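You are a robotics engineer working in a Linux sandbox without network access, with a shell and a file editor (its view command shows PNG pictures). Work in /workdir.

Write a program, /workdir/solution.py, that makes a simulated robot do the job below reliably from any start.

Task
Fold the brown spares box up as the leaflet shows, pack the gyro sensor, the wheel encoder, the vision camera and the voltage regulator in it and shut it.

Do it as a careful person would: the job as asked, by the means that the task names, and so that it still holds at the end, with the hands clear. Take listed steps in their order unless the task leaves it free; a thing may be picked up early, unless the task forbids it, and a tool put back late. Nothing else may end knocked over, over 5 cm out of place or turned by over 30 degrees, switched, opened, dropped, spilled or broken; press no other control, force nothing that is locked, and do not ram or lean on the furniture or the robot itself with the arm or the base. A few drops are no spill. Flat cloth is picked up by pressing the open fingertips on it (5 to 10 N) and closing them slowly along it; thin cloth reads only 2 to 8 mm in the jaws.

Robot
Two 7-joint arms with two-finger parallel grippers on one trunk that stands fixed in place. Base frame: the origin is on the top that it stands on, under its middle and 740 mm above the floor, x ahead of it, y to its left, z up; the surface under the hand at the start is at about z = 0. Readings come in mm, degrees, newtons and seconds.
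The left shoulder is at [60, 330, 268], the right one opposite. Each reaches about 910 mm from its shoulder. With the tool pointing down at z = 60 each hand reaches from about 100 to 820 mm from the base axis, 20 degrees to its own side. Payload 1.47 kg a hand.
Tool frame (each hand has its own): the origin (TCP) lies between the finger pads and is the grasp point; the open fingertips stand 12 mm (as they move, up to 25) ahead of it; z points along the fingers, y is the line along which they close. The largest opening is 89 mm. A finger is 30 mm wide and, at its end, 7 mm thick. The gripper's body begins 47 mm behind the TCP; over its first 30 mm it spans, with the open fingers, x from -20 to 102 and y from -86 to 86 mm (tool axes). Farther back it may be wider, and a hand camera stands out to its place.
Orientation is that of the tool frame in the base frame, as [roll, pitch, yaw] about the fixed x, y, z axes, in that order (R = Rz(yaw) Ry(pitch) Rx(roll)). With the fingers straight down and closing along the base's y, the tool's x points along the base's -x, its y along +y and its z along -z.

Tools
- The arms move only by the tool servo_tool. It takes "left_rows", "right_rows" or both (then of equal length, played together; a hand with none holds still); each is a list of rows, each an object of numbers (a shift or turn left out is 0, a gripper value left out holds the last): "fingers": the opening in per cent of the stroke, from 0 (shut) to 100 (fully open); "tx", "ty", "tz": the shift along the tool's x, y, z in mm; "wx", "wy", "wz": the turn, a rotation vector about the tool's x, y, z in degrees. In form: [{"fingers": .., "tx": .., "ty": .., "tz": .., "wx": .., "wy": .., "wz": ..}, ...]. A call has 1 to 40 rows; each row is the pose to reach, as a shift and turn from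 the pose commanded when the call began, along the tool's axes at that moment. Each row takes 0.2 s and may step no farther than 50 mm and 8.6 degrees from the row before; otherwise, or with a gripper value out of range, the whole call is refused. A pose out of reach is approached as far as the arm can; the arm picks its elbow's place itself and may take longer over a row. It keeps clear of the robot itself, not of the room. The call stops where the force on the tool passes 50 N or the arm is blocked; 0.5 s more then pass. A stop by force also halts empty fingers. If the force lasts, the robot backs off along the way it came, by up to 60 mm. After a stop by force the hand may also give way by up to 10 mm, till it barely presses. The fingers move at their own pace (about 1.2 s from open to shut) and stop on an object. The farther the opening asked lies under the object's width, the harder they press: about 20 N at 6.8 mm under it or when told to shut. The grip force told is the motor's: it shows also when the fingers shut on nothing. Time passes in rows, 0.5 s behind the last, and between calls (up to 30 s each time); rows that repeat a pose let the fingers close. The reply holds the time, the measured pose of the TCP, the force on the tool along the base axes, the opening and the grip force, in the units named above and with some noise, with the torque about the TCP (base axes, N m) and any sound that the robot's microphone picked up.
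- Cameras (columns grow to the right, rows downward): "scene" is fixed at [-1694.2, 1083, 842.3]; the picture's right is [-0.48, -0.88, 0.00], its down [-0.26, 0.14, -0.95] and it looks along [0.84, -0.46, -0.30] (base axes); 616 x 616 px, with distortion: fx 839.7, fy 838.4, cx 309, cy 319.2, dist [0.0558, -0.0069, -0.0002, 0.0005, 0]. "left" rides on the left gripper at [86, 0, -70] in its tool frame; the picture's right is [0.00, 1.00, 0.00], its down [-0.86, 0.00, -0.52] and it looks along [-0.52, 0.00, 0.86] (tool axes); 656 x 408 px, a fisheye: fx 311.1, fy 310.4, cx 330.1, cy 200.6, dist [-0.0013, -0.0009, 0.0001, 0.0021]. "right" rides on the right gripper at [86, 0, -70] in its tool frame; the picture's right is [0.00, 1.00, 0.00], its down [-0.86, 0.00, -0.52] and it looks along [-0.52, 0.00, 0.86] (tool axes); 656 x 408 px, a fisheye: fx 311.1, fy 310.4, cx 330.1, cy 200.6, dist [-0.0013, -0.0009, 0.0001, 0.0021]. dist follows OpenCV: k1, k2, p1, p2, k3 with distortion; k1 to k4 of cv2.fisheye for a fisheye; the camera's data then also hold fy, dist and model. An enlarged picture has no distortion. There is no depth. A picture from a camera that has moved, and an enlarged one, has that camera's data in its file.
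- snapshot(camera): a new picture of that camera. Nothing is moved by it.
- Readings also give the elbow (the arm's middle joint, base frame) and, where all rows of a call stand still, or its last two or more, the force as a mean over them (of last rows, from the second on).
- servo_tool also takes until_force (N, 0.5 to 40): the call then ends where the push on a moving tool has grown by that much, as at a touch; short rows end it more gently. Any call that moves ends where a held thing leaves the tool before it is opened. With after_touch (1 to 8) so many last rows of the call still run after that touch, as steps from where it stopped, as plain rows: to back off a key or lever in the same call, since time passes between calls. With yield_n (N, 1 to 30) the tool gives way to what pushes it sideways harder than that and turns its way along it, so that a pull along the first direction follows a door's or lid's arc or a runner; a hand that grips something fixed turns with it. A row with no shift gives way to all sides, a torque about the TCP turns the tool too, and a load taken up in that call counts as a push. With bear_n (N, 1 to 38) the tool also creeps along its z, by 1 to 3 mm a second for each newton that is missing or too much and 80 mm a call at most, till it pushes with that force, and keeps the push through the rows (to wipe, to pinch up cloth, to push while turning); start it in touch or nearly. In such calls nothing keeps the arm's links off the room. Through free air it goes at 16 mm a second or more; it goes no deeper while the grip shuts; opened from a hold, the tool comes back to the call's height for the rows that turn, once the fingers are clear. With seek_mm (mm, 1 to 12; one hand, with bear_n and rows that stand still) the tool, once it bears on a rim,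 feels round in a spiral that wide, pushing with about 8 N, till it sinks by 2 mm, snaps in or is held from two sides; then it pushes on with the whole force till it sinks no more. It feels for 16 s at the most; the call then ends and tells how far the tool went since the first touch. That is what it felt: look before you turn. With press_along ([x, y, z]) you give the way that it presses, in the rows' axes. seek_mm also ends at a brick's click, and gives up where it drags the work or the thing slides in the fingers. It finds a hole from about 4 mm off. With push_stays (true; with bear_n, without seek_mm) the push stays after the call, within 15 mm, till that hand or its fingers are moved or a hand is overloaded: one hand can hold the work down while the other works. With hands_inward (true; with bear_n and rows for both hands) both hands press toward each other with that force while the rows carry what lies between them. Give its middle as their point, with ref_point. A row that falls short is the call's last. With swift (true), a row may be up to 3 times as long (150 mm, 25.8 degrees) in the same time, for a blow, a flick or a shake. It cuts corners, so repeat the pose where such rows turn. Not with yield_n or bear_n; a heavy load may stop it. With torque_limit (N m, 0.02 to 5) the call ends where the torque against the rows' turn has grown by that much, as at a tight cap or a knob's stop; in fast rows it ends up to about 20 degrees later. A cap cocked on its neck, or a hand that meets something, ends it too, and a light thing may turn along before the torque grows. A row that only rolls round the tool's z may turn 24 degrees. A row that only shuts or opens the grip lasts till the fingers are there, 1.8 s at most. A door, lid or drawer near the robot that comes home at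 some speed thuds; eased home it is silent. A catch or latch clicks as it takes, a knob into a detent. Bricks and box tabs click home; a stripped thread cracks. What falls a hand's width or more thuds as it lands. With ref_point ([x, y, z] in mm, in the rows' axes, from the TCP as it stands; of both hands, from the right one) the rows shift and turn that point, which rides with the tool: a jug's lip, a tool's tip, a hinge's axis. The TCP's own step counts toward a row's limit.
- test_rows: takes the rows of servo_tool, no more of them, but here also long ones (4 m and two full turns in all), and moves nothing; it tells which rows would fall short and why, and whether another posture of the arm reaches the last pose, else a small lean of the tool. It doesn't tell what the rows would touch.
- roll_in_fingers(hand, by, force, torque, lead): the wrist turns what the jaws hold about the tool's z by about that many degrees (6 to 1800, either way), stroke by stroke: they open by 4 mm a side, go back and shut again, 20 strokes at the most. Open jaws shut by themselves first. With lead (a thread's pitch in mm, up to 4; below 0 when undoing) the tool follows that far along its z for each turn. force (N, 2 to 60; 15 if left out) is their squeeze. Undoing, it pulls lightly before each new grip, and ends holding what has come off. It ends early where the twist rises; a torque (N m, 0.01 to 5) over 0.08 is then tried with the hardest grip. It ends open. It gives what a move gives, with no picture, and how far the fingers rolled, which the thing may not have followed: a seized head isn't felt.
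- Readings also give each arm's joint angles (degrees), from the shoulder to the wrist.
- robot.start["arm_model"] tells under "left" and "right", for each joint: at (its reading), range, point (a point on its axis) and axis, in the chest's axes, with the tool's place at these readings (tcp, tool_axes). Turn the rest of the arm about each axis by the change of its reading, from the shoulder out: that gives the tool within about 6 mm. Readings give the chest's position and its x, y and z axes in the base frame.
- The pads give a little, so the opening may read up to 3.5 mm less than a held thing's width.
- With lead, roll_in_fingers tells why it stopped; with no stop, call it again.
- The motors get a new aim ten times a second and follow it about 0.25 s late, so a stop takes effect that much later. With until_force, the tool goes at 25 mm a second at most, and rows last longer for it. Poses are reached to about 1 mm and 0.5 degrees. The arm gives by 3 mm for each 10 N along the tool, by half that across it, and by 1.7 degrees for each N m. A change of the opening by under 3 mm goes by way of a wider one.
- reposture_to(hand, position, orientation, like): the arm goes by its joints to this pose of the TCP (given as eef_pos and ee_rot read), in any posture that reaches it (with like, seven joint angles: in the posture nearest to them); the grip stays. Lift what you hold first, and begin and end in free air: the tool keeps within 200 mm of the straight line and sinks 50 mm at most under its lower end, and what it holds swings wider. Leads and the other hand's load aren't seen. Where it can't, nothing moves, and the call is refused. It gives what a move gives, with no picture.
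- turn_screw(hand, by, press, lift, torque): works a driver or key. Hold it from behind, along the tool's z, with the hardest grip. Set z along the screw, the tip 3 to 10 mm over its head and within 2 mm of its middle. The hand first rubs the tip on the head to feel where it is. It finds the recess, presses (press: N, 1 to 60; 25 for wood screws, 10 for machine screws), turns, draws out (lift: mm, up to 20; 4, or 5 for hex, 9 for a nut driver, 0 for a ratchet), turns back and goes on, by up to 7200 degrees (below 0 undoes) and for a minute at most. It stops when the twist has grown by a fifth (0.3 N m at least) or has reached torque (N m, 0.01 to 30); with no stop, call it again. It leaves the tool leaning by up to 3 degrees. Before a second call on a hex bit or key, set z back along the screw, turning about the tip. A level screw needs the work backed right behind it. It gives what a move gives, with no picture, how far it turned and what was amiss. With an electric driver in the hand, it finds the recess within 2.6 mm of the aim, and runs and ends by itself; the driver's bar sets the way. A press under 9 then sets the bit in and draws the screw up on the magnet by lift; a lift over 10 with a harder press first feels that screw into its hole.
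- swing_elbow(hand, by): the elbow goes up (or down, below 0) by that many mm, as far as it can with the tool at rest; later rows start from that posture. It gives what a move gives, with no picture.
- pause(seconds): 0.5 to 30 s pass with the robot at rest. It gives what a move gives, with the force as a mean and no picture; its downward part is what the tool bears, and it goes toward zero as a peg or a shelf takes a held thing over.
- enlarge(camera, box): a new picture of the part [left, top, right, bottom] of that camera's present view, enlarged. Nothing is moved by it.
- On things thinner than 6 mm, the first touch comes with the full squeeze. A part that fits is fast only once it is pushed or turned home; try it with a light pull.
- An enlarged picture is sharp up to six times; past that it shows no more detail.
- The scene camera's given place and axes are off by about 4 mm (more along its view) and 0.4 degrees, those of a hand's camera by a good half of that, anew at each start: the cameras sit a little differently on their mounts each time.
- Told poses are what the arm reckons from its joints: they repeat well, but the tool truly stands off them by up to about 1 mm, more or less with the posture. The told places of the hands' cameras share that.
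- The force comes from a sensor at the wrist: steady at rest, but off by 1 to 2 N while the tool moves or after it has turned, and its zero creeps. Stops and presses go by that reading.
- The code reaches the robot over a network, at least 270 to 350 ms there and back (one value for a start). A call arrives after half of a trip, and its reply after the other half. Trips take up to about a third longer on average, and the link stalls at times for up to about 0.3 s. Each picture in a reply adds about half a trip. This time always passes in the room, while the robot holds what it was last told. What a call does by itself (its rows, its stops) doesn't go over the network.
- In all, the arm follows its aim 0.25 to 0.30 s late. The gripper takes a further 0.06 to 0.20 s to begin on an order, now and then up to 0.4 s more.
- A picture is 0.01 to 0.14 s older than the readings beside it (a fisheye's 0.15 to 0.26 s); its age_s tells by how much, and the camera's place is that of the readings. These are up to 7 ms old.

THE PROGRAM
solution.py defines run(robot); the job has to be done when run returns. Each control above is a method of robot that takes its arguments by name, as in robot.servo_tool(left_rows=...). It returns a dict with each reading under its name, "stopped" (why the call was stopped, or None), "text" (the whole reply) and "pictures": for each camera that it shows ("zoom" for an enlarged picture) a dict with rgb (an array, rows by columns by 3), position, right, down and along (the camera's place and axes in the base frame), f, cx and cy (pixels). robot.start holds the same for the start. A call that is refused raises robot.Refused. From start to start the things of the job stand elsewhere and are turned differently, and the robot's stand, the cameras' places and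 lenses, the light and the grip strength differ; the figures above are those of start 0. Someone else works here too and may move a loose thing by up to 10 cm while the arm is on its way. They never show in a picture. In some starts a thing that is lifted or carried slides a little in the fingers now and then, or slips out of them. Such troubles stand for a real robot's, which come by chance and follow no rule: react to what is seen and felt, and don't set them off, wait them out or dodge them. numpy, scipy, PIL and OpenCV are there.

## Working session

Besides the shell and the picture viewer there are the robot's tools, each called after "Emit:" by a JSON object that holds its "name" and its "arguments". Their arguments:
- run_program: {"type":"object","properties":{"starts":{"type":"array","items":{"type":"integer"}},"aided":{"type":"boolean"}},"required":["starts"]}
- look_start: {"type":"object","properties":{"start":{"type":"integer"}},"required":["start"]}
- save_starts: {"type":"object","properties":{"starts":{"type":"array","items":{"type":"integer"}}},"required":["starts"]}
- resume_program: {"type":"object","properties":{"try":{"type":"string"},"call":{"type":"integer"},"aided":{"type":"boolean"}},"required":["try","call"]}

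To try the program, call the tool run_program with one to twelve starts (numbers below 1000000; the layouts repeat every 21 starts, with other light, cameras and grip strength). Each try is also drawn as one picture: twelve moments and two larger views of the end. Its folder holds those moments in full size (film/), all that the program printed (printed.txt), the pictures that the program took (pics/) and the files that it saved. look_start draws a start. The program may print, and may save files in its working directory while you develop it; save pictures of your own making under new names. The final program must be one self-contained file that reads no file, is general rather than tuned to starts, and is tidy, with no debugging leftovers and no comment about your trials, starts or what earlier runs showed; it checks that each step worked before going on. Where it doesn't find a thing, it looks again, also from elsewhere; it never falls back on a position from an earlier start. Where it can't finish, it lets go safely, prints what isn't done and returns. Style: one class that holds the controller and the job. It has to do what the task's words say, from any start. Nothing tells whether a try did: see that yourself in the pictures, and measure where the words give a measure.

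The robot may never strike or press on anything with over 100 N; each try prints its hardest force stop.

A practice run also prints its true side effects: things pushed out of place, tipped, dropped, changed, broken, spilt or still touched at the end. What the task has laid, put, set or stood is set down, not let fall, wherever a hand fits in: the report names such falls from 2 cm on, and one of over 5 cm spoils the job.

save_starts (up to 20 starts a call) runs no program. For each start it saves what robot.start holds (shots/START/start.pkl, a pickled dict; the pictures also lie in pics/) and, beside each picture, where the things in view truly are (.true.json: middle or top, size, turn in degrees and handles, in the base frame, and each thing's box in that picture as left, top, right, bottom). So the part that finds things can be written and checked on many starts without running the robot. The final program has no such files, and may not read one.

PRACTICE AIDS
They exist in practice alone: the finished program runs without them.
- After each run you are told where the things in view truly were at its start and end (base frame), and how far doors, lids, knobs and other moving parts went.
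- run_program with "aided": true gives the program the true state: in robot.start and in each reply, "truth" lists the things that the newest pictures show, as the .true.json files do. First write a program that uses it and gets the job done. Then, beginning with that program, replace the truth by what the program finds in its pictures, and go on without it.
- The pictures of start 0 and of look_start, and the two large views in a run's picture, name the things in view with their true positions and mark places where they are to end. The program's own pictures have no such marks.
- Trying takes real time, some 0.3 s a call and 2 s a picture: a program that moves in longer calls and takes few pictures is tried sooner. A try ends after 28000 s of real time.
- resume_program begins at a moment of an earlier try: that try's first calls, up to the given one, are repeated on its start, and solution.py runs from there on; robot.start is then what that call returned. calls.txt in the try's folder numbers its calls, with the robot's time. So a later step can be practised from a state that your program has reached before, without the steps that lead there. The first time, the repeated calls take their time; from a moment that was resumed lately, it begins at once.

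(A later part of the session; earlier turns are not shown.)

View /tmp/m1.png

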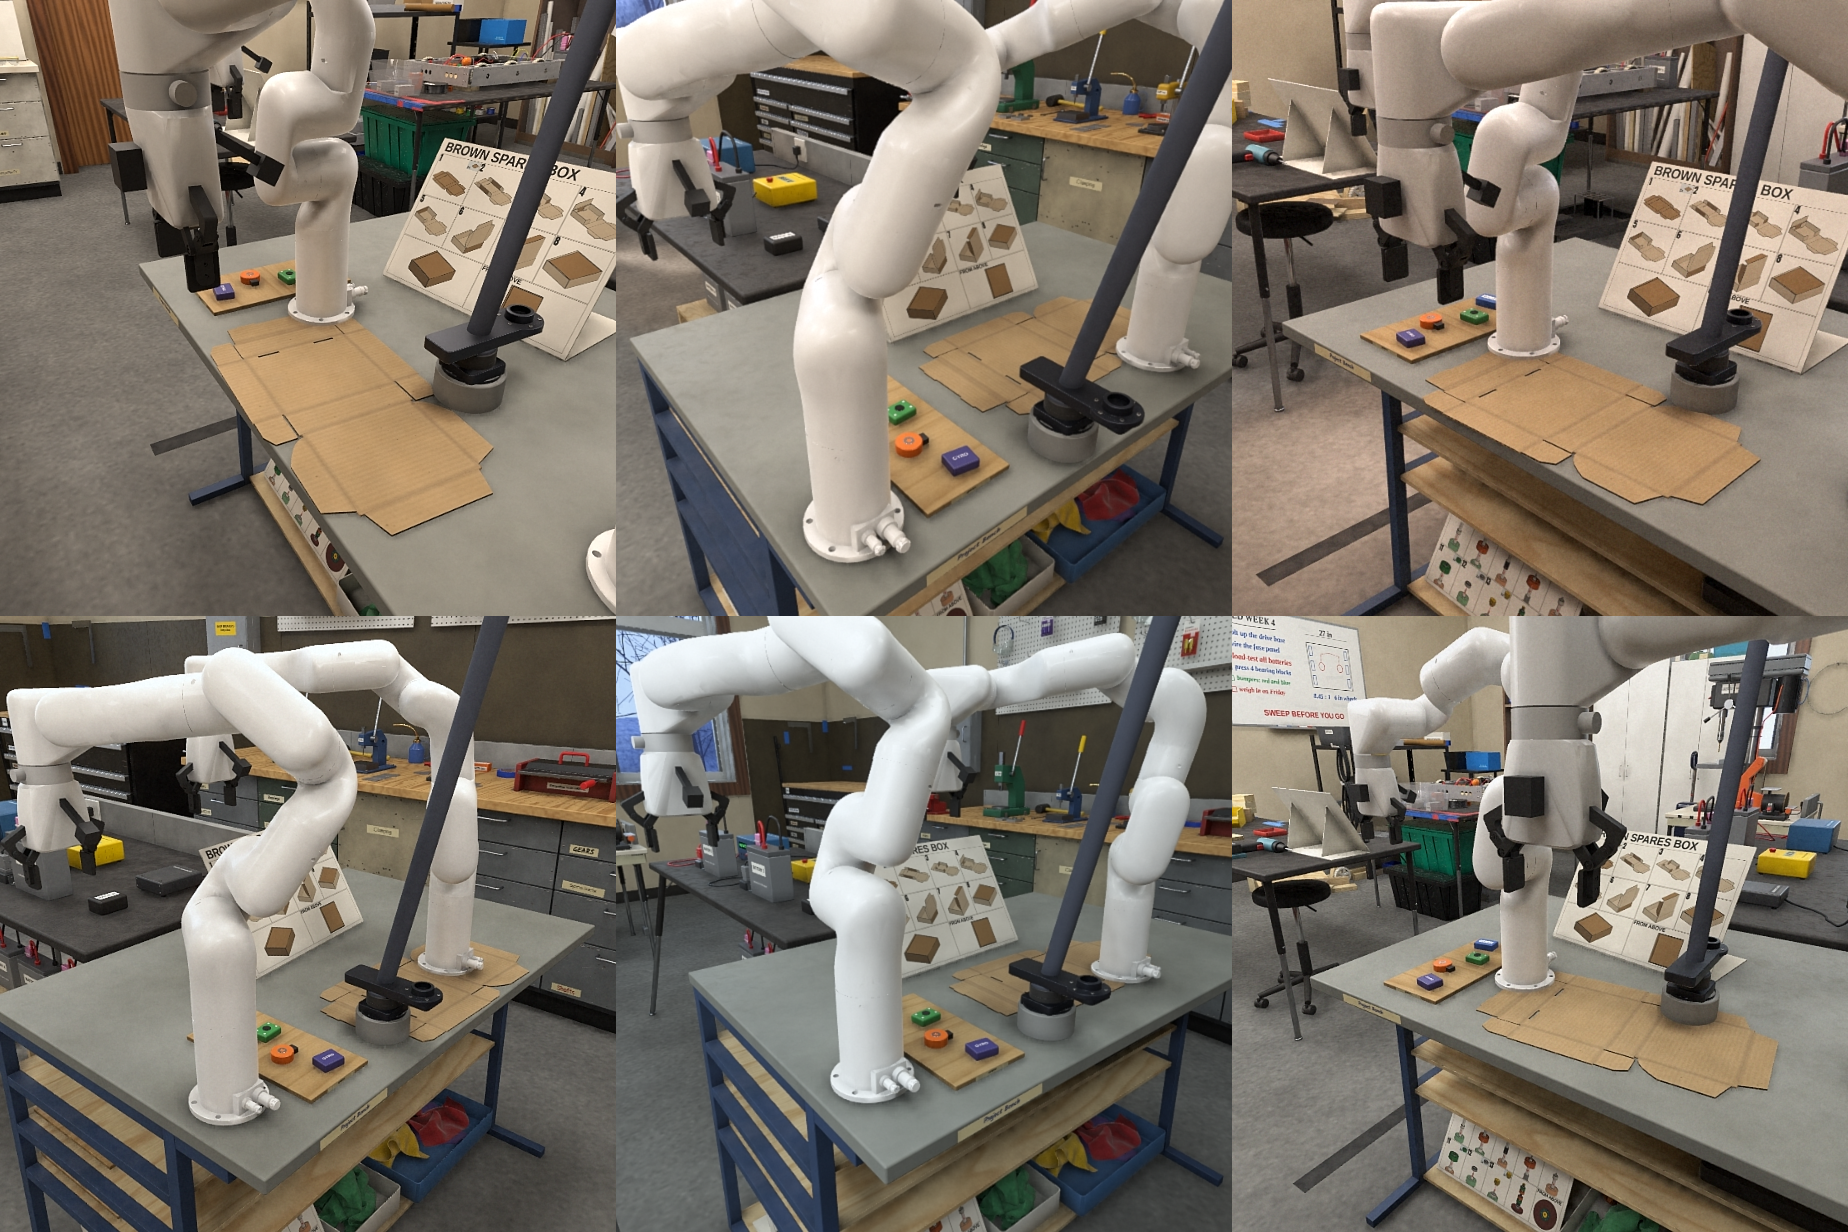

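View /tmp/m2.png

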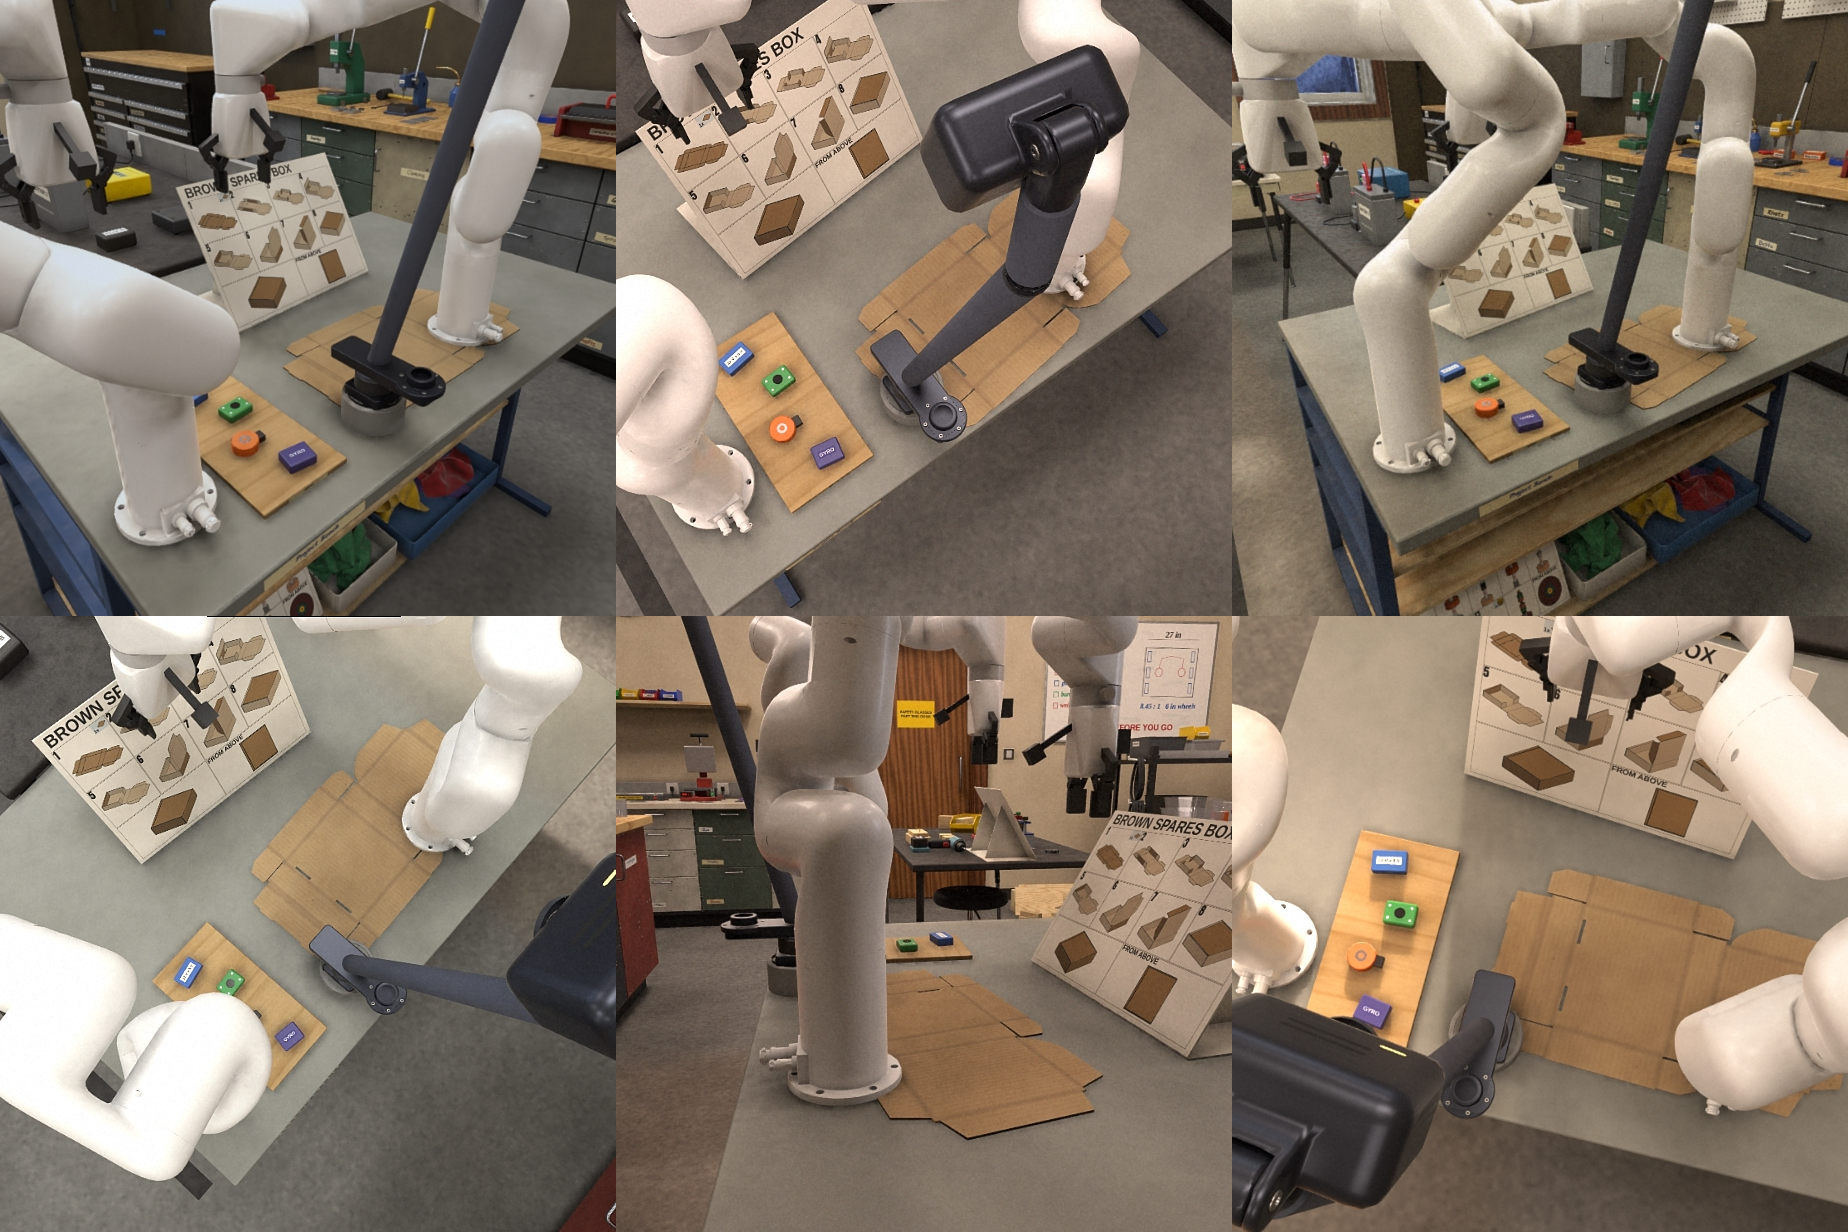

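```bash
cd /workdir && cat > solution.py <<'EOF'
import numpy as np, json
from PIL import Image
def run(robot):
    seen={}
    for k,b in enumerate([[195,170,290,260],[260,125,365,215],[215,215,310,310],[285,170,390,275]]):
        r=robot.enlarge(camera='scene',box=b)
        p=r['pictures']['zoom']
        print({a:(v if a!='rgb' else v.shape) for a,v in p.items()})
        Image.fromarray(p['rgb']).save(f'z{k}.png')
        print(r.get('truth'))
    print(r['text'])
    print([m for m in dir(robot) if not m.startswith('_')])
EOF
```

```text
(no output)
```

Emit:
{"name": "run_program", "arguments": {"starts": [1], "aided": true}}

```text
start 1: the program ran to its end; ended at 3 s after 4 calls; force stops 0; side effects: none; picture: runs/003_start1/film.png
truly, at the start (base frame, mm): brown spares box middle [94.0, -148.0, 2.0], turned -176.0 degrees; gyro sensor middle [-3.0, 162.0, 17.0], turned -100.0 degrees; brown spares box inside top [94.0, -150.0, 3.0], turned -176.0 degrees; wheel encoder middle [69.0, 193.0, 17.0], turned -93.0 degrees; vision camera middle [141.0, 162.0, 18.0], turned -86.0 degrees; voltage regulator middle [213.0, 198.0, 17.0], turned -79.0 degrees; leaflet middle [426.0, -144.0, 133.0], turned -88.0 degrees; brown spares box left front ear middle [201.0, -33.0, 2.0], turned to -0.0 degrees (shut 90.0, open 0.0); brown spares box left side middle [209.0, -140.0, 2.0], turned to 0.0 degrees (shut 90.0, open 0.0)
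truly, at the end (base frame, mm): brown spares box middle [94.0, -148.0, 2.0], turned -176.0 degrees; gyro sensor middle [-3.0, 162.0, 17.0], turned -100.0 degrees; brown spares box inside top [94.0, -150.0, 3.0], turned -176.0 degrees; wheel encoder middle [69.0, 193.0, 17.0], turned -93.0 degrees; vision camera middle [141.0, 162.0, 18.0], turned -86.0 degrees; voltage regulator middle [213.0, 198.0, 17.0], turned -79.0 degrees; leaflet middle [426.0, -144.0, 133.0], turned -88.0 degrees; brown spares box left front ear middle [201.0, -33.0, 2.0], turned to -0.0 degrees (shut 90.0, open 0.0); brown spares box left side middle [209.0, -140.0, 2.0], turned to 0.0 degrees (shut 90.0, open 0.0)
truly, parts that move: brown spares box left front ear turns from 90 (shut) to 0 (open) degrees: -0 at the start, -0 to -0 on the way, -0 at the end; brown spares box left side turns from 90 (shut) to 0 (open) degrees: 0 at the start, 0 to 0 on the way, 0 at the end
': 'vision camera', 'centre': [141.0, 162.0, 18.0], 'size': [46.0, 34.0, 17.0], 'yaw': -86.0, 'tilt': 0, 'foot_top_z': [9.0, 26.0]}, {'name': 'voltage regulator', 'centre': [213.0, 198.0, 17.0], 'size': [50.0, 32.0, 16.0], 'yaw': -79.0, 'tilt': 0, 'foot_top_z': [9.0, 25.0]}, {'name': 'leaflet', 'centre': [426.0, -144.0, 133.0], 'size': [420.0, 193.0, 265.0], 'yaw': -88.0, 'tilt': 0, 'foot_top_z': [0.0, 265.0]}, {'name': 'brown spares box left front ear', 'centre': [201.0, -33.0, 2.0], 'handles': [[190.0, -11.0, 2.0]], 'moves': 'turns', 'axis': [1.0, 0.07, 0.0], 'pivot': [204.0, -62.0, 2.0], 'now': -0.0, 'shut_open': [90.0, 0.0]}, {'name': 'brown spares box left side', 'centre': [209.0, -140.0, 2.0], 'moves': 'turns', 'axis': [0.07, -1.0, 0.0], 'pivot': [185.0, -142.0, 2.0], 'now': 0.0, 'shut_open': [90.0, 0.0]}]
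{'position': array([-302.8,  402. ,  847.5]), 'right': array([-0.6179, -0.7862,  0.    ]), 'down': array([-0.5987,  0.4705, -0.6482]), 'along': array([ 0.5096, -0.4005, -0.7615]), 'f': 2924.8, 'cx': 141.0, 'cy': 874.6, 'age_s': 0.058, 'rgb': (616, 616, 3)}
[{'name': 'brown spares box', 'centre': [94.0, -148.0, 2.0], 'size': [183.0, 163.0, 3.0], 'yaw': -176.0, 'tilt': 0, 'foot_top_z': [0.0, 3.0]}, {'name': 'gyro sensor', 'centre': [-3.0, 162.0, 17.0], 'size': [44.0, 36.0, 16.0], 'yaw': -100.0, 'tilt': 0, 'foot_top_z': [9.0, 25.0]}, {'name': 'brown spares box inside', 'top': [94.0, -150.0, 3.0], 'size': [156.0, 126.0], 'yaw': -176.0}, {'name': 'wheel encoder', 'centre': [69.0, 193.0, 17.0], 'size': [51.0, 40.0, 16.0], 'yaw': -93.0, 'tilt': 0, 'foot_top_z': [9.0, 25.0]}, {'name': 'vision camera', 'centre': [141.0, 162.0, 18.0], 'size': [46.0, 34.0, 17.0], 'yaw': -86.0, 'tilt': 0, 'foot_top_z': [9.0, 26.0]}, {'name': 'voltage regulator', 'centre': [213.0, 198.0, 17.0], 'size': [50.0, 32.0, 16.0], 'yaw': -79.0, 'tilt': 0, 'foot_top_z': [9.0, 25.0]}, {'name': 'leaflet', 'centre': [426.0, -144.0, 133.0], 'size': [420.0, 193.0, 265.0], 'yaw': -88.0, 'tilt': 0, 'foot_top_z': [0.0, 265.0]}, {'name': 'brown spares box left front ear', 'centre': [201.0, -33.0, 2.0], 'handles': [[190.0, -11.0, 2.0]], 'moves': 'turns', 'axis': [1.0, 0.07, 0.0], 'pivot': [204.0, -62.0, 2.0], 'now': -0.0, 'shut_open': [90.0, 0.0]}, {'name': 'brown spares box left side', 'centre': [209.0, -140.0, 2.0], 'moves': 'turns', 'axis': [0.07, -1.0, 0.0], 'pivot': [185.0, -142.0, 2.0], 'now': 0.0, 'shut_open': [90.0, 0.0]}]
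5.88 times; it has an f, cx and cy of its own
['Refused', 'start']
```

```bash
cd /workdir && ls runs/003_start1 runs/003_start1/*/; cat runs/003_start1/calls.txt; python3 -c "
from PIL import Image
W=Image.new('RGB',(1232,1232))
for k in range(4): W.paste(Image.open(f'runs/003_start1/z{k}.png'),((k%2)*616,(k//2)*616))
W.save('/tmp/a.png')"
```

```text
runs/003_start1:
calls.txt
film
film.png
pics
printed.txt
solution.py
z0.png
z1.png
z2.png
z3.png

runs/003_start1/film/:
00_0s.png
01_0s.png
02_0s.png
03_0s.png
04_0s.png
05_0s.png
06_3s.png
07_3s.png
08_3s.png
09_3s.png
10_3s.png
11_3s.png

runs/003_start1/pics/:
000_left.json
000_left.png
000_right.json
000_right.png
000_scene.json
000_scene.png
001_zoom.json
001_zoom.png
002_zoom.json
002_zoom.png
003_zoom.json
003_zoom.png
004_zoom.json
004_zoom.png
1 0.2 s enlarge
2 0.9 s enlarge
3 1.7 s enlarge
4 2.5 s enlarge
```

View /tmp/a.png

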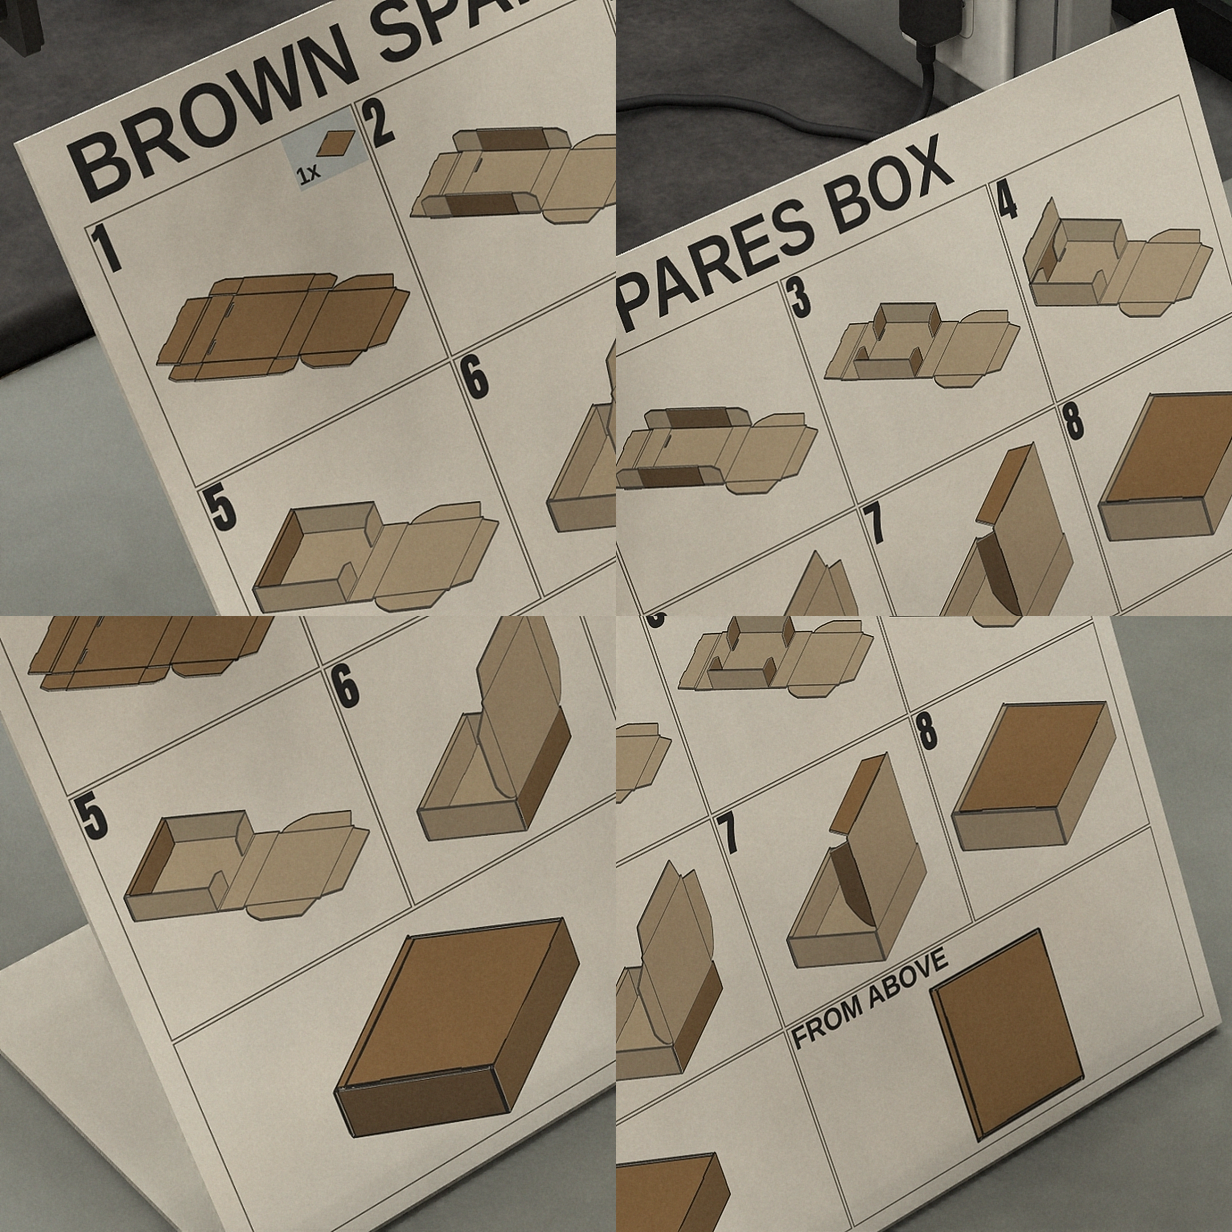

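```bash
cd /workdir && python3 -c "
import importlib
for m in ['numpy','scipy','cv2','PIL','matplotlib','numba']:
    try: print(m, importlib.import_module(m).__version__)
    except Exception as e: print(m,'no')
"
mkdir -p dev && cat > dev/base.py <<'EOF'
import numpy as np, json, pickle
from scipy.spatial.transform import Rotation as Rot, Slerp
from PIL import Image
np.set_printoptions(precision=1,suppress=True,linewidth=200)
def unit(v):
    v=np.asarray(v,float); return v/np.linalg.norm(v)
def frame(z,x):
    z=unit(z); x=np.asarray(x,float); x=unit(x-z*(x@z)); return np.column_stack([x,np.cross(z,x),z])
def rot(axis,deg): return Rot.from_rotvec(unit(axis)*np.radians(deg)).as_matrix()
class Dev:
    def __init__(s,robot):
        s.r=robot; s.last=robot.start; s.cmd={h:s.pose(h) for h in('left','right')}; s.n=0
    def pose(s,h):
        return np.array(s.last[h+'_eef_pos'],float),Rot.from_euler('xyz',s.last[h+'_ee_rot'],degrees=True).as_matrix()
    def show(s,tag=''):
        r=s.last
        print(tag,'t=%.1f'%r['time'],'stopped=',r['stopped'], [l for l in r['text'].split('\n') if 'sound' in l or 'click' in l])
    def hand(s,h):
        r=s.last
        print('   ',h,r[h+'_eef_pos'],r[h+'_ee_rot'],'F',r[h+'_wrist_force'],'w',r[h+'_gripper_width'],'q',np.round(r[h+'_joint angles']).astype(int).tolist())
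    def path(s,left=None,right=None,mm=30,deg=8,quiet=False,**kw):
        "each: list of (p,R,fingers) waypoints; None keeps"
        W={h:w for h,w in(('left',left),('right',right)) if w}
        n=max(len(w) for w in W.values()); seq={h:[] for h in W}; cur={h:s.cmd[h] for h in W}
        for i in range(n):
            k=1; tg={}
            for h,w in W.items():
                p,R,f=w[i] if i<len(w) else (None,None,None)
                p=cur[h][0] if p is None else np.asarray(p,float); R=cur[h][1] if R is None else R
                rv=Rot.from_matrix(cur[h][1].T@R).as_rotvec(); tg[h]=(p,R,f,rv)
                k=max(k,int(np.ceil(np.linalg.norm(p-cur[h][0])/mm)),int(np.ceil(np.degrees(np.linalg.norm(rv))/deg)))
            for h in W:
                p,R,f,rv=tg[h]
                for j in range(1,k+1):
                    seq[h].append((cur[h][0]+(p-cur[h][0])*j/k,cur[h][1]@Rot.from_rotvec(rv*j/k).as_matrix(),f))
                cur[h]=(p,R)
        N=len(next(iter(seq.values())))
        for a in range(0,N,40):
            args={}
            for h in W:
                p0,R0=s.cmd[h]; rows=[]
                for p,R,f in seq[h][a:a+40]:
                    t=R0.T@(p-p0); w=Rot.from_matrix(R0.T@R).as_rotvec(degrees=True)
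                    row=dict(zip(('tx','ty','tz','wx','wy','wz'),map(float,[*t,*w])))
                    if f is not None: row['fingers']=float(np.clip(f/89*100,0,100))
                    rows.append(row)
                args[h+'_rows']=rows
            s.last=s.r.servo_tool(**args,**kw)
            for h in W:
                s.cmd[h]=seq[h][a:a+40][-1][:2]
                e=np.linalg.norm(s.pose(h)[0]-s.cmd[h][0])
                if s.last['stopped'] or e>8:
                    print('   !!',h,'off by %.1f'%e); s.cmd[h]=s.pose(h)
            if s.last['stopped']: break
        if not quiet:
            s.show('path')
            for h in W: s.hand(h)
        return s.last
    def repost(s,h,p,R,like=None):
        kw={} if like is None else {'like':[float(v) for v in like]}
        s.last=s.r.reposture_to(hand=h,position=[float(v) for v in p],orientation=Rot.from_matrix(R).as_euler('xyz',degrees=True).tolist(),**kw)
        s.cmd[h]=s.pose(h); s.show('repost'); s.hand(h)
    def save(s,p,name):
        Image.fromarray(p['rgb']).save(name+'.png'); pickle.dump(p,open(name+'.pkl','wb'))
    def snap(s,cam,name):
        r=s.r.snapshot(camera=cam); s.save(r['pictures'][cam],name); s.truth(r); return r
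    def zoom(s,cam,box,name):
        r=s.r.enlarge(camera=cam,box=[int(v) for v in box]); s.save(r['pictures']['zoom'],name); return r
    def zoom_at(s,P,rad,name):
        c=s.scene; d=np.asarray(P,float)-c['position']; z=d@c['along']
        u=c['cx']+c['f']*(d@c['right'])/z; v=c['cy']+c['f']*(d@c['down'])/z; w=min(c['f']*rad/z,300)
        u=np.clip(u,w,615-w); v=np.clip(v,w,615-w)
        r=s.zoom('scene',[u-w,v-w,u+w,v+w],name); s.truth(r); return r
    def truth(s,r):
        for t in r.get('truth') or []:
            n=t['name']
            if n.startswith('brown') and 'inside' not in n:
                print('      T',n[17:] or 'box',t['centre'],t.get('now',''),t.get('yaw',''),t.get('tilt',''))
EOF
cat > dev/mk.sh <<'EOF'
#!/bin/bash
# usage: mk.sh < body   (builds an experiment as solution.py)
cat /workdir/dev/base.py - > /workdir/solution.py
EOF
cat > dev/mont.py <<'EOF'
import sys,glob
from PIL import Image, ImageDraw
# usage: mont.py cols scale files...
cols=int(sys.argv[1]); sc=float(sys.argv[2]); fs=sys.argv[3:]
ims=[Image.open(f).convert('RGB') for f in fs]; ims=[i.resize((int(i.width*sc),int(i.height*sc)),Image.LANCZOS) for i in ims]
w=max(i.width for i in ims); rows=[ims[i:i+cols] for i in range(0,len(ims),cols)]; hs=[max(i.height for i in r) for r in rows]
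W=Image.new('RGB',(w*cols,sum(hs))); d=ImageDraw.Draw(W); k=0
for j,r in enumerate(rows):
    for i,im in enumerate(r):
        W.paste(im,(i*w,sum(hs[:j]))); d.text((i*w+3,sum(hs[:j])+2),'/'.join(fs[k].split('/')[-2:])[:-4],fill=(255,255,0),stroke_width=1,stroke_fill=(0,0,0)); k+=1
W.save('/tmp/a.png')
EOF
chmod +x dev/mk.sh; dev/mk.sh <<'EOF'
def run(robot):
    d=Dev(robot); d.scene=robot.start['pictures']['scene']
    R=frame([-0.5,0,-0.866],[-1,0,0])
    r=d.path(left=[([250,-130,250],R,None)])
    print(r['text']); print(list(r.keys()), list(r['pictures']))
    d.snap('left','a')
    d.zoom('left',[130,0,530,400],'b')
    d.zoom_at([173,-265,0],90,'c')
    d.zoom_at([273,-65,0],90,'d')
    d.zoom_at([250,-130,280],100,'e')
    r=d.path(left=[([330,-130,150],frame([0,0,-1],[-1,0,0]),None)])
    d.zoom_at([330,-130,190],100,'f')
    r=d.path(left=[(None,None,0)])
    d.zoom_at([330,-130,190],100,'g')
    d.snap('left','h')
EOF
```

```text
numpy 2.3.5
scipy 1.16.1
cv2 4.12.0
PIL 12.3.0
matplotlib no
numba no
```

Emit:
{"name": "run_program", "arguments": {"starts": [8], "aided": true}}

```text
start 8: the program ran to its end; ended at 13 s after 11 calls; force stops 0; side effects: none; picture: runs/004_start8/film.png
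truly, at the start (base frame, mm): brown spares box middle [173.0, -165.0, 2.0], turned 2.0 degrees; gyro sensor middle [203.0, -462.0, 17.0], turned 80.0 degrees; brown spares box inside top [173.0, -163.0, 3.0], turned 2.0 degrees; wheel encoder middle [131.0, -492.0, 17.0], turned 87.0 degrees; vision camera middle [59.0, -462.0, 18.0], turned 94.0 degrees; voltage regulator middle [-13.0, -498.0, 17.0], turned 101.0 degrees; brown spares box right back ear middle [284.0, -56.0, 2.0], turned to 0.0 degrees (shut 90.0, open 0.0); brown spares box right side middle [288.0, -160.0, 2.0], turned to 0.0 degrees (shut 90.0, open 0.0); brown spares box right lid wing middle [270.0, 47.0, 2.0], turned to 0.0 degrees (shut 90.0, open 0.0); brown spares box right front ear middle [292.0, -268.0, 2.0], turned to -0.0 degrees (shut 90.0, open 0.0); spares board middle [95.0, -480.0, 5.0], turned 90.0 degrees; brown spares box back wall middle [169.0, -59.0, 2.0], turned to -0.0 degrees (shut 90.0, open 0.0); brown spares box lid middle [165.0, 40.0, 2.0], turned to 0.0 degrees (shut 90.0, open 0.0); brown spares box front wall middle [177.0, -270.0, 2.0], turned to -0.0 degrees (shut 90.0, open 0.0)
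truly, at the end (base frame, mm): brown spares box middle [173.0, -165.0, 2.0], turned 2.0 degrees; gyro sensor middle [203.0, -462.0, 17.0], turned 80.0 degrees; brown spares box inside top [173.0, -163.0, 3.0], turned 2.0 degrees; wheel encoder middle [131.0, -492.0, 17.0], turned 87.0 degrees; vision camera middle [59.0, -462.0, 18.0], turned 94.0 degrees; voltage regulator middle [-13.0, -498.0, 17.0], turned 101.0 degrees; brown spares box right side middle [288.0, -160.0, 2.0], turned to 0.0 degrees (shut 90.0, open 0.0); brown spares box right back ear middle [284.0, -56.0, 2.0], turned to 0.0 degrees (shut 90.0, open 0.0); brown spares box right front ear middle [292.0, -268.0, 2.0], turned to -0.0 degrees (shut 90.0, open 0.0); brown spares box back wall middle [169.0, -59.0, 2.0], turned to -0.0 degrees (shut 90.0, open 0.0); brown spares box right lid wing middle [270.0, 47.0, 2.0], turned to 0.0 degrees (shut 90.0, open 0.0); brown spares box front wall middle [177.0, -270.0, 2.0], turned to -0.0 degrees (shut 90.0, open 0.0); brown spares box wall top middle [178.0, -297.0, 2.0], turned to -0.0 degrees (shut 90.0, open 0.0); brown spares box lid middle [165.0, 40.0, 2.0], turned to 0.0 degrees (shut 90.0, open 0.0); brown spares box inner wall middle [179.0, -323.0, 2.0], turned to 0.0 degrees (shut 90.0, open 0.0); brown spares box left side middle [58.0, -169.0, 2.0], turned to 0.0 degrees (shut 90.0, open 0.0)
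truly, parts that move: brown spares box right back ear turns from 90 (shut) to 0 (open) degrees: 0 at the start, 0 to 0 on the way, 0 at the end; brown spares box right side turns from 90 (shut) to 0 (open) degrees: 0 at the start, 0 to 0 on the way, 0 at the end; brown spares box right lid wing turns from 90 (shut) to 0 (open) degrees: 0 at the start, 0 to 0 on the way, 0 at the end; brown spares box right front ear turns from 90 (shut) to 0 (open) degrees: -0 at the start, -0 to -0 on the way, -0 at the end; brown spares box back wall turns from 90 (shut) to 0 (open) degrees: -0 at the start, -0 to -0 on the way, -0 at the end; brown spares box lid turns from 90 (shut) to 0 (open) degrees: 0 at the start, 0 to 0 on the way, 0 at the end; brown spares box front wall turns from 90 (shut) to 0 (open) degrees: -0 at the start, -0 to -0 on the way, -0 at the end; brown spares box wall top turns from 90 (shut) to 0 (open) degrees: -0 at the start, -0 to -0 on the way, -0 at the end
  T right lid wing [270.0, 47.0, 2.0] 0.0  
      T wall top [178.0, -297.0, 2.0] -0.0  
      T lid [165.0, 40.0, 2.0] 0.0  
      T left side [58.0, -169.0, 2.0] 0.0  
      T inner wall [179.0, -323.0, 2.0] 0.0  
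      T box [173.0, -165.0, 2.0]  2.0 0
      T right side [288.0, -160.0, 2.0] 0.0  
      T right back ear [284.0, -56.0, 2.0] 0.0  
      T back wall [169.0, -59.0, 2.0] -0.0  
      T right front ear [292.0, -268.0, 2.0] -0.0  
      T front wall [177.0, -270.0, 2.0] -0.0  
      T right lid wing [270.0, 47.0, 2.0] 0.0  
      T wall top [178.0, -297.0, 2.0] -0.0  
      T lid [165.0, 40.0, 2.0] 0.0  
      T left side [58.0, -169.0, 2.0] 0.0  
      T inner wall [179.0, -323.0, 2.0] 0.0  
path t=8.4 stopped= None []
    left [329.3, -130.5, 149.9] [-180.0, -0.1, -179.9] F [-0.2, -0.1, -0.1] w 88.7 q [49, 17, 12, 109, -4, 54, -117]
      T box [173.0, -165.0, 2.0]  2.0 0
      T right side [288.0, -160.0, 2.0] 0.0  
      T right back ear [284.0, -56.0, 2.0] 0.0  
      T right front ear [292.0, -268.0, 2.0] -0.0  
      T back wall [169.0, -59.0, 2.0] -0.0  
      T right lid wing [270.0, 47.0, 2.0] 0.0  
      T front wall [177.0, -270.0, 2.0] -0.0  
      T wall top [178.0, -297.0, 2.0] -0.0  
      T lid [165.0, 40.0, 2.0] 0.0  
      T inner wall [179.0, -323.0, 2.0] 0.0  
      T left side [58.0, -169.0, 2.0] 0.0  
path t=11.6 stopped= None []
    left [329.5, -130.5, 149.9] [-180.0, -0.1, -179.9] F [-0.3, 0.1, 0.0] w 0.0 q [49, 17, 12, 109, -4, 54, -117]
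      T box [173.0, -165.0, 2.0]  2.0 0
      T right side [288.0, -160.0, 2.0] 0.0  
      T right back ear [284.0, -56.0, 2.0] 0.0  
      T right front ear [292.0, -268.0, 2.0] -0.0  
      T back wall [169.0, -59.0, 2.0] -0.0  
      T right lid wing [270.0, 47.0, 2.0] 0.0  
      T front wall [177.0, -270.0, 2.0] -0.0  
      T wall top [178.0, -297.0, 2.0] -0.0  
      T lid [165.0, 40.0, 2.0] 0.0  
      T inner wall [179.0, -323.0, 2.0] 0.0  
      T left side [58.0, -169.0, 2.0] 0.0  
      T box [173.0, -165.0, 2.0]  2.0 0
      T right side [288.0, -160.0, 2.0] 0.0  
      T right back ear [284.0, -56.0, 2.0] 0.0  
      T right front ear [292.0, -268.0, 2.0] -0.0  
      T back wall [169.0, -59.0, 2.0] -0.0  
      T right lid wing [270.0, 47.0, 2.0] 0.0  
      T front wall [177.0, -270.0, 2.0] -0.0  
      T wall top [178.0, -297.0, 2.0] -0.0  
      T lid [165.0, 40.0, 2.0] 0.0  
      T inner wall [179.0, -323.0, 2.0] 0.0  
      T left side [58.0, -169.0, 2.0] 0.0
```

```bash
cd /workdir/runs/004_start8 && head -32 printed.txt | cut -c1-400; python3 /workdir/dev/mont.py 3 1 a.png b.png c.png d.png e.png f.png g.png h.png; ls pics | head -30
```

```text
path t=2.4 stopped= None []
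    left [249.5, -131.0, 250.1] [179.9, -29.9, -179.8] F [0.1, -0.2, 0.4] w 88.7 q [43, 18, 16, 93, 20, 86, -126]
time: 2.4
left_eef_pos: [249.5, -131.0, 250.1]
left_ee_rot: [179.9, -29.9, -179.8]
left_wrist_force: [0.1, -0.2, 0.4]
left_wrist_torque: [0.01, -0.03, -0.01]
left_gripper_width: 88.7
left_grip_force: 0.0
left_joint angles: [42.8, 17.6, 15.5, 93.3, 20.5, 86.5, -125.8]
left_elbow: [150.9, 226.8, 532.1]
right_eef_pos: [69.1, -730.2, 316.5]
right_ee_rot: [180.0, 0.0, -179.8]
right_wrist_force: [-0.1, -0.2, 0.2]
right_wrist_torque: [0.03, -0.01, 0.0]
right_gripper_width: 88.7
right_grip_force: 0.0
right_joint angles: [-79.5, -15.5, -8.0, 118.2, -2.2, 77.1, 93.1]
right_elbow: [47.9, -303.9, 564.1]
left joints allow a turn about the tool's z of: [50.0, -310.0]
chest position: [-0.0, 0.1, 268.0]
chest axes: [[1.0, 0.0, 0.0], [0.0, 1.0, 0.0], [0.0, 0.0, 1.0]]
['stopped', 'text', 'time', 'left_eef_pos', 'left_ee_rot', 'left_wrist_force', 'left_wrist_torque', 'left_gripper_width', 'left_grip_force', 'left_joint angles', 'left_elbow', 'right_eef_pos', 'right_ee_rot', 'right_wrist_force', 'right_wrist_torque', 'right_gripper_width', 'right_grip_force', 'right_joint angles', 'right_elbow', "left joints allow a turn about the tool's z of", 'chest position', 
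      T box [173.0, -165.0, 2.0]  2.0 0
      T right side [288.0, -160.0, 2.0] 0.0  
      T right back ear [284.0, -56.0, 2.0] 0.0  
      T back wall [169.0, -59.0, 2.0] -0.0  
      T right front ear [292.0, -268.0, 2.0] -0.0  
      T front wall [177.0, -270.0, 2.0] -0.0  
      T right lid wing [270.0, 47.0, 2.0] 0.0  
      T wall top [178.0, -297.0, 2.0] -0.0  
      T lid [165.0, 40.0, 2.0] 0.0  
000_left.json
000_left.png
000_right.json
000_right.png
000_scene.json
000_scene.png
002_left.json
002_left.png
003_zoom.json
003_zoom.png
004_zoom.json
004_zoom.png
005_zoom.json
005_zoom.png
007_zoom.json
007_zoom.png
009_zoom.json
009_zoom.png
012_zoom.json
012_zoom.png
013_left.json
013_left.png
```

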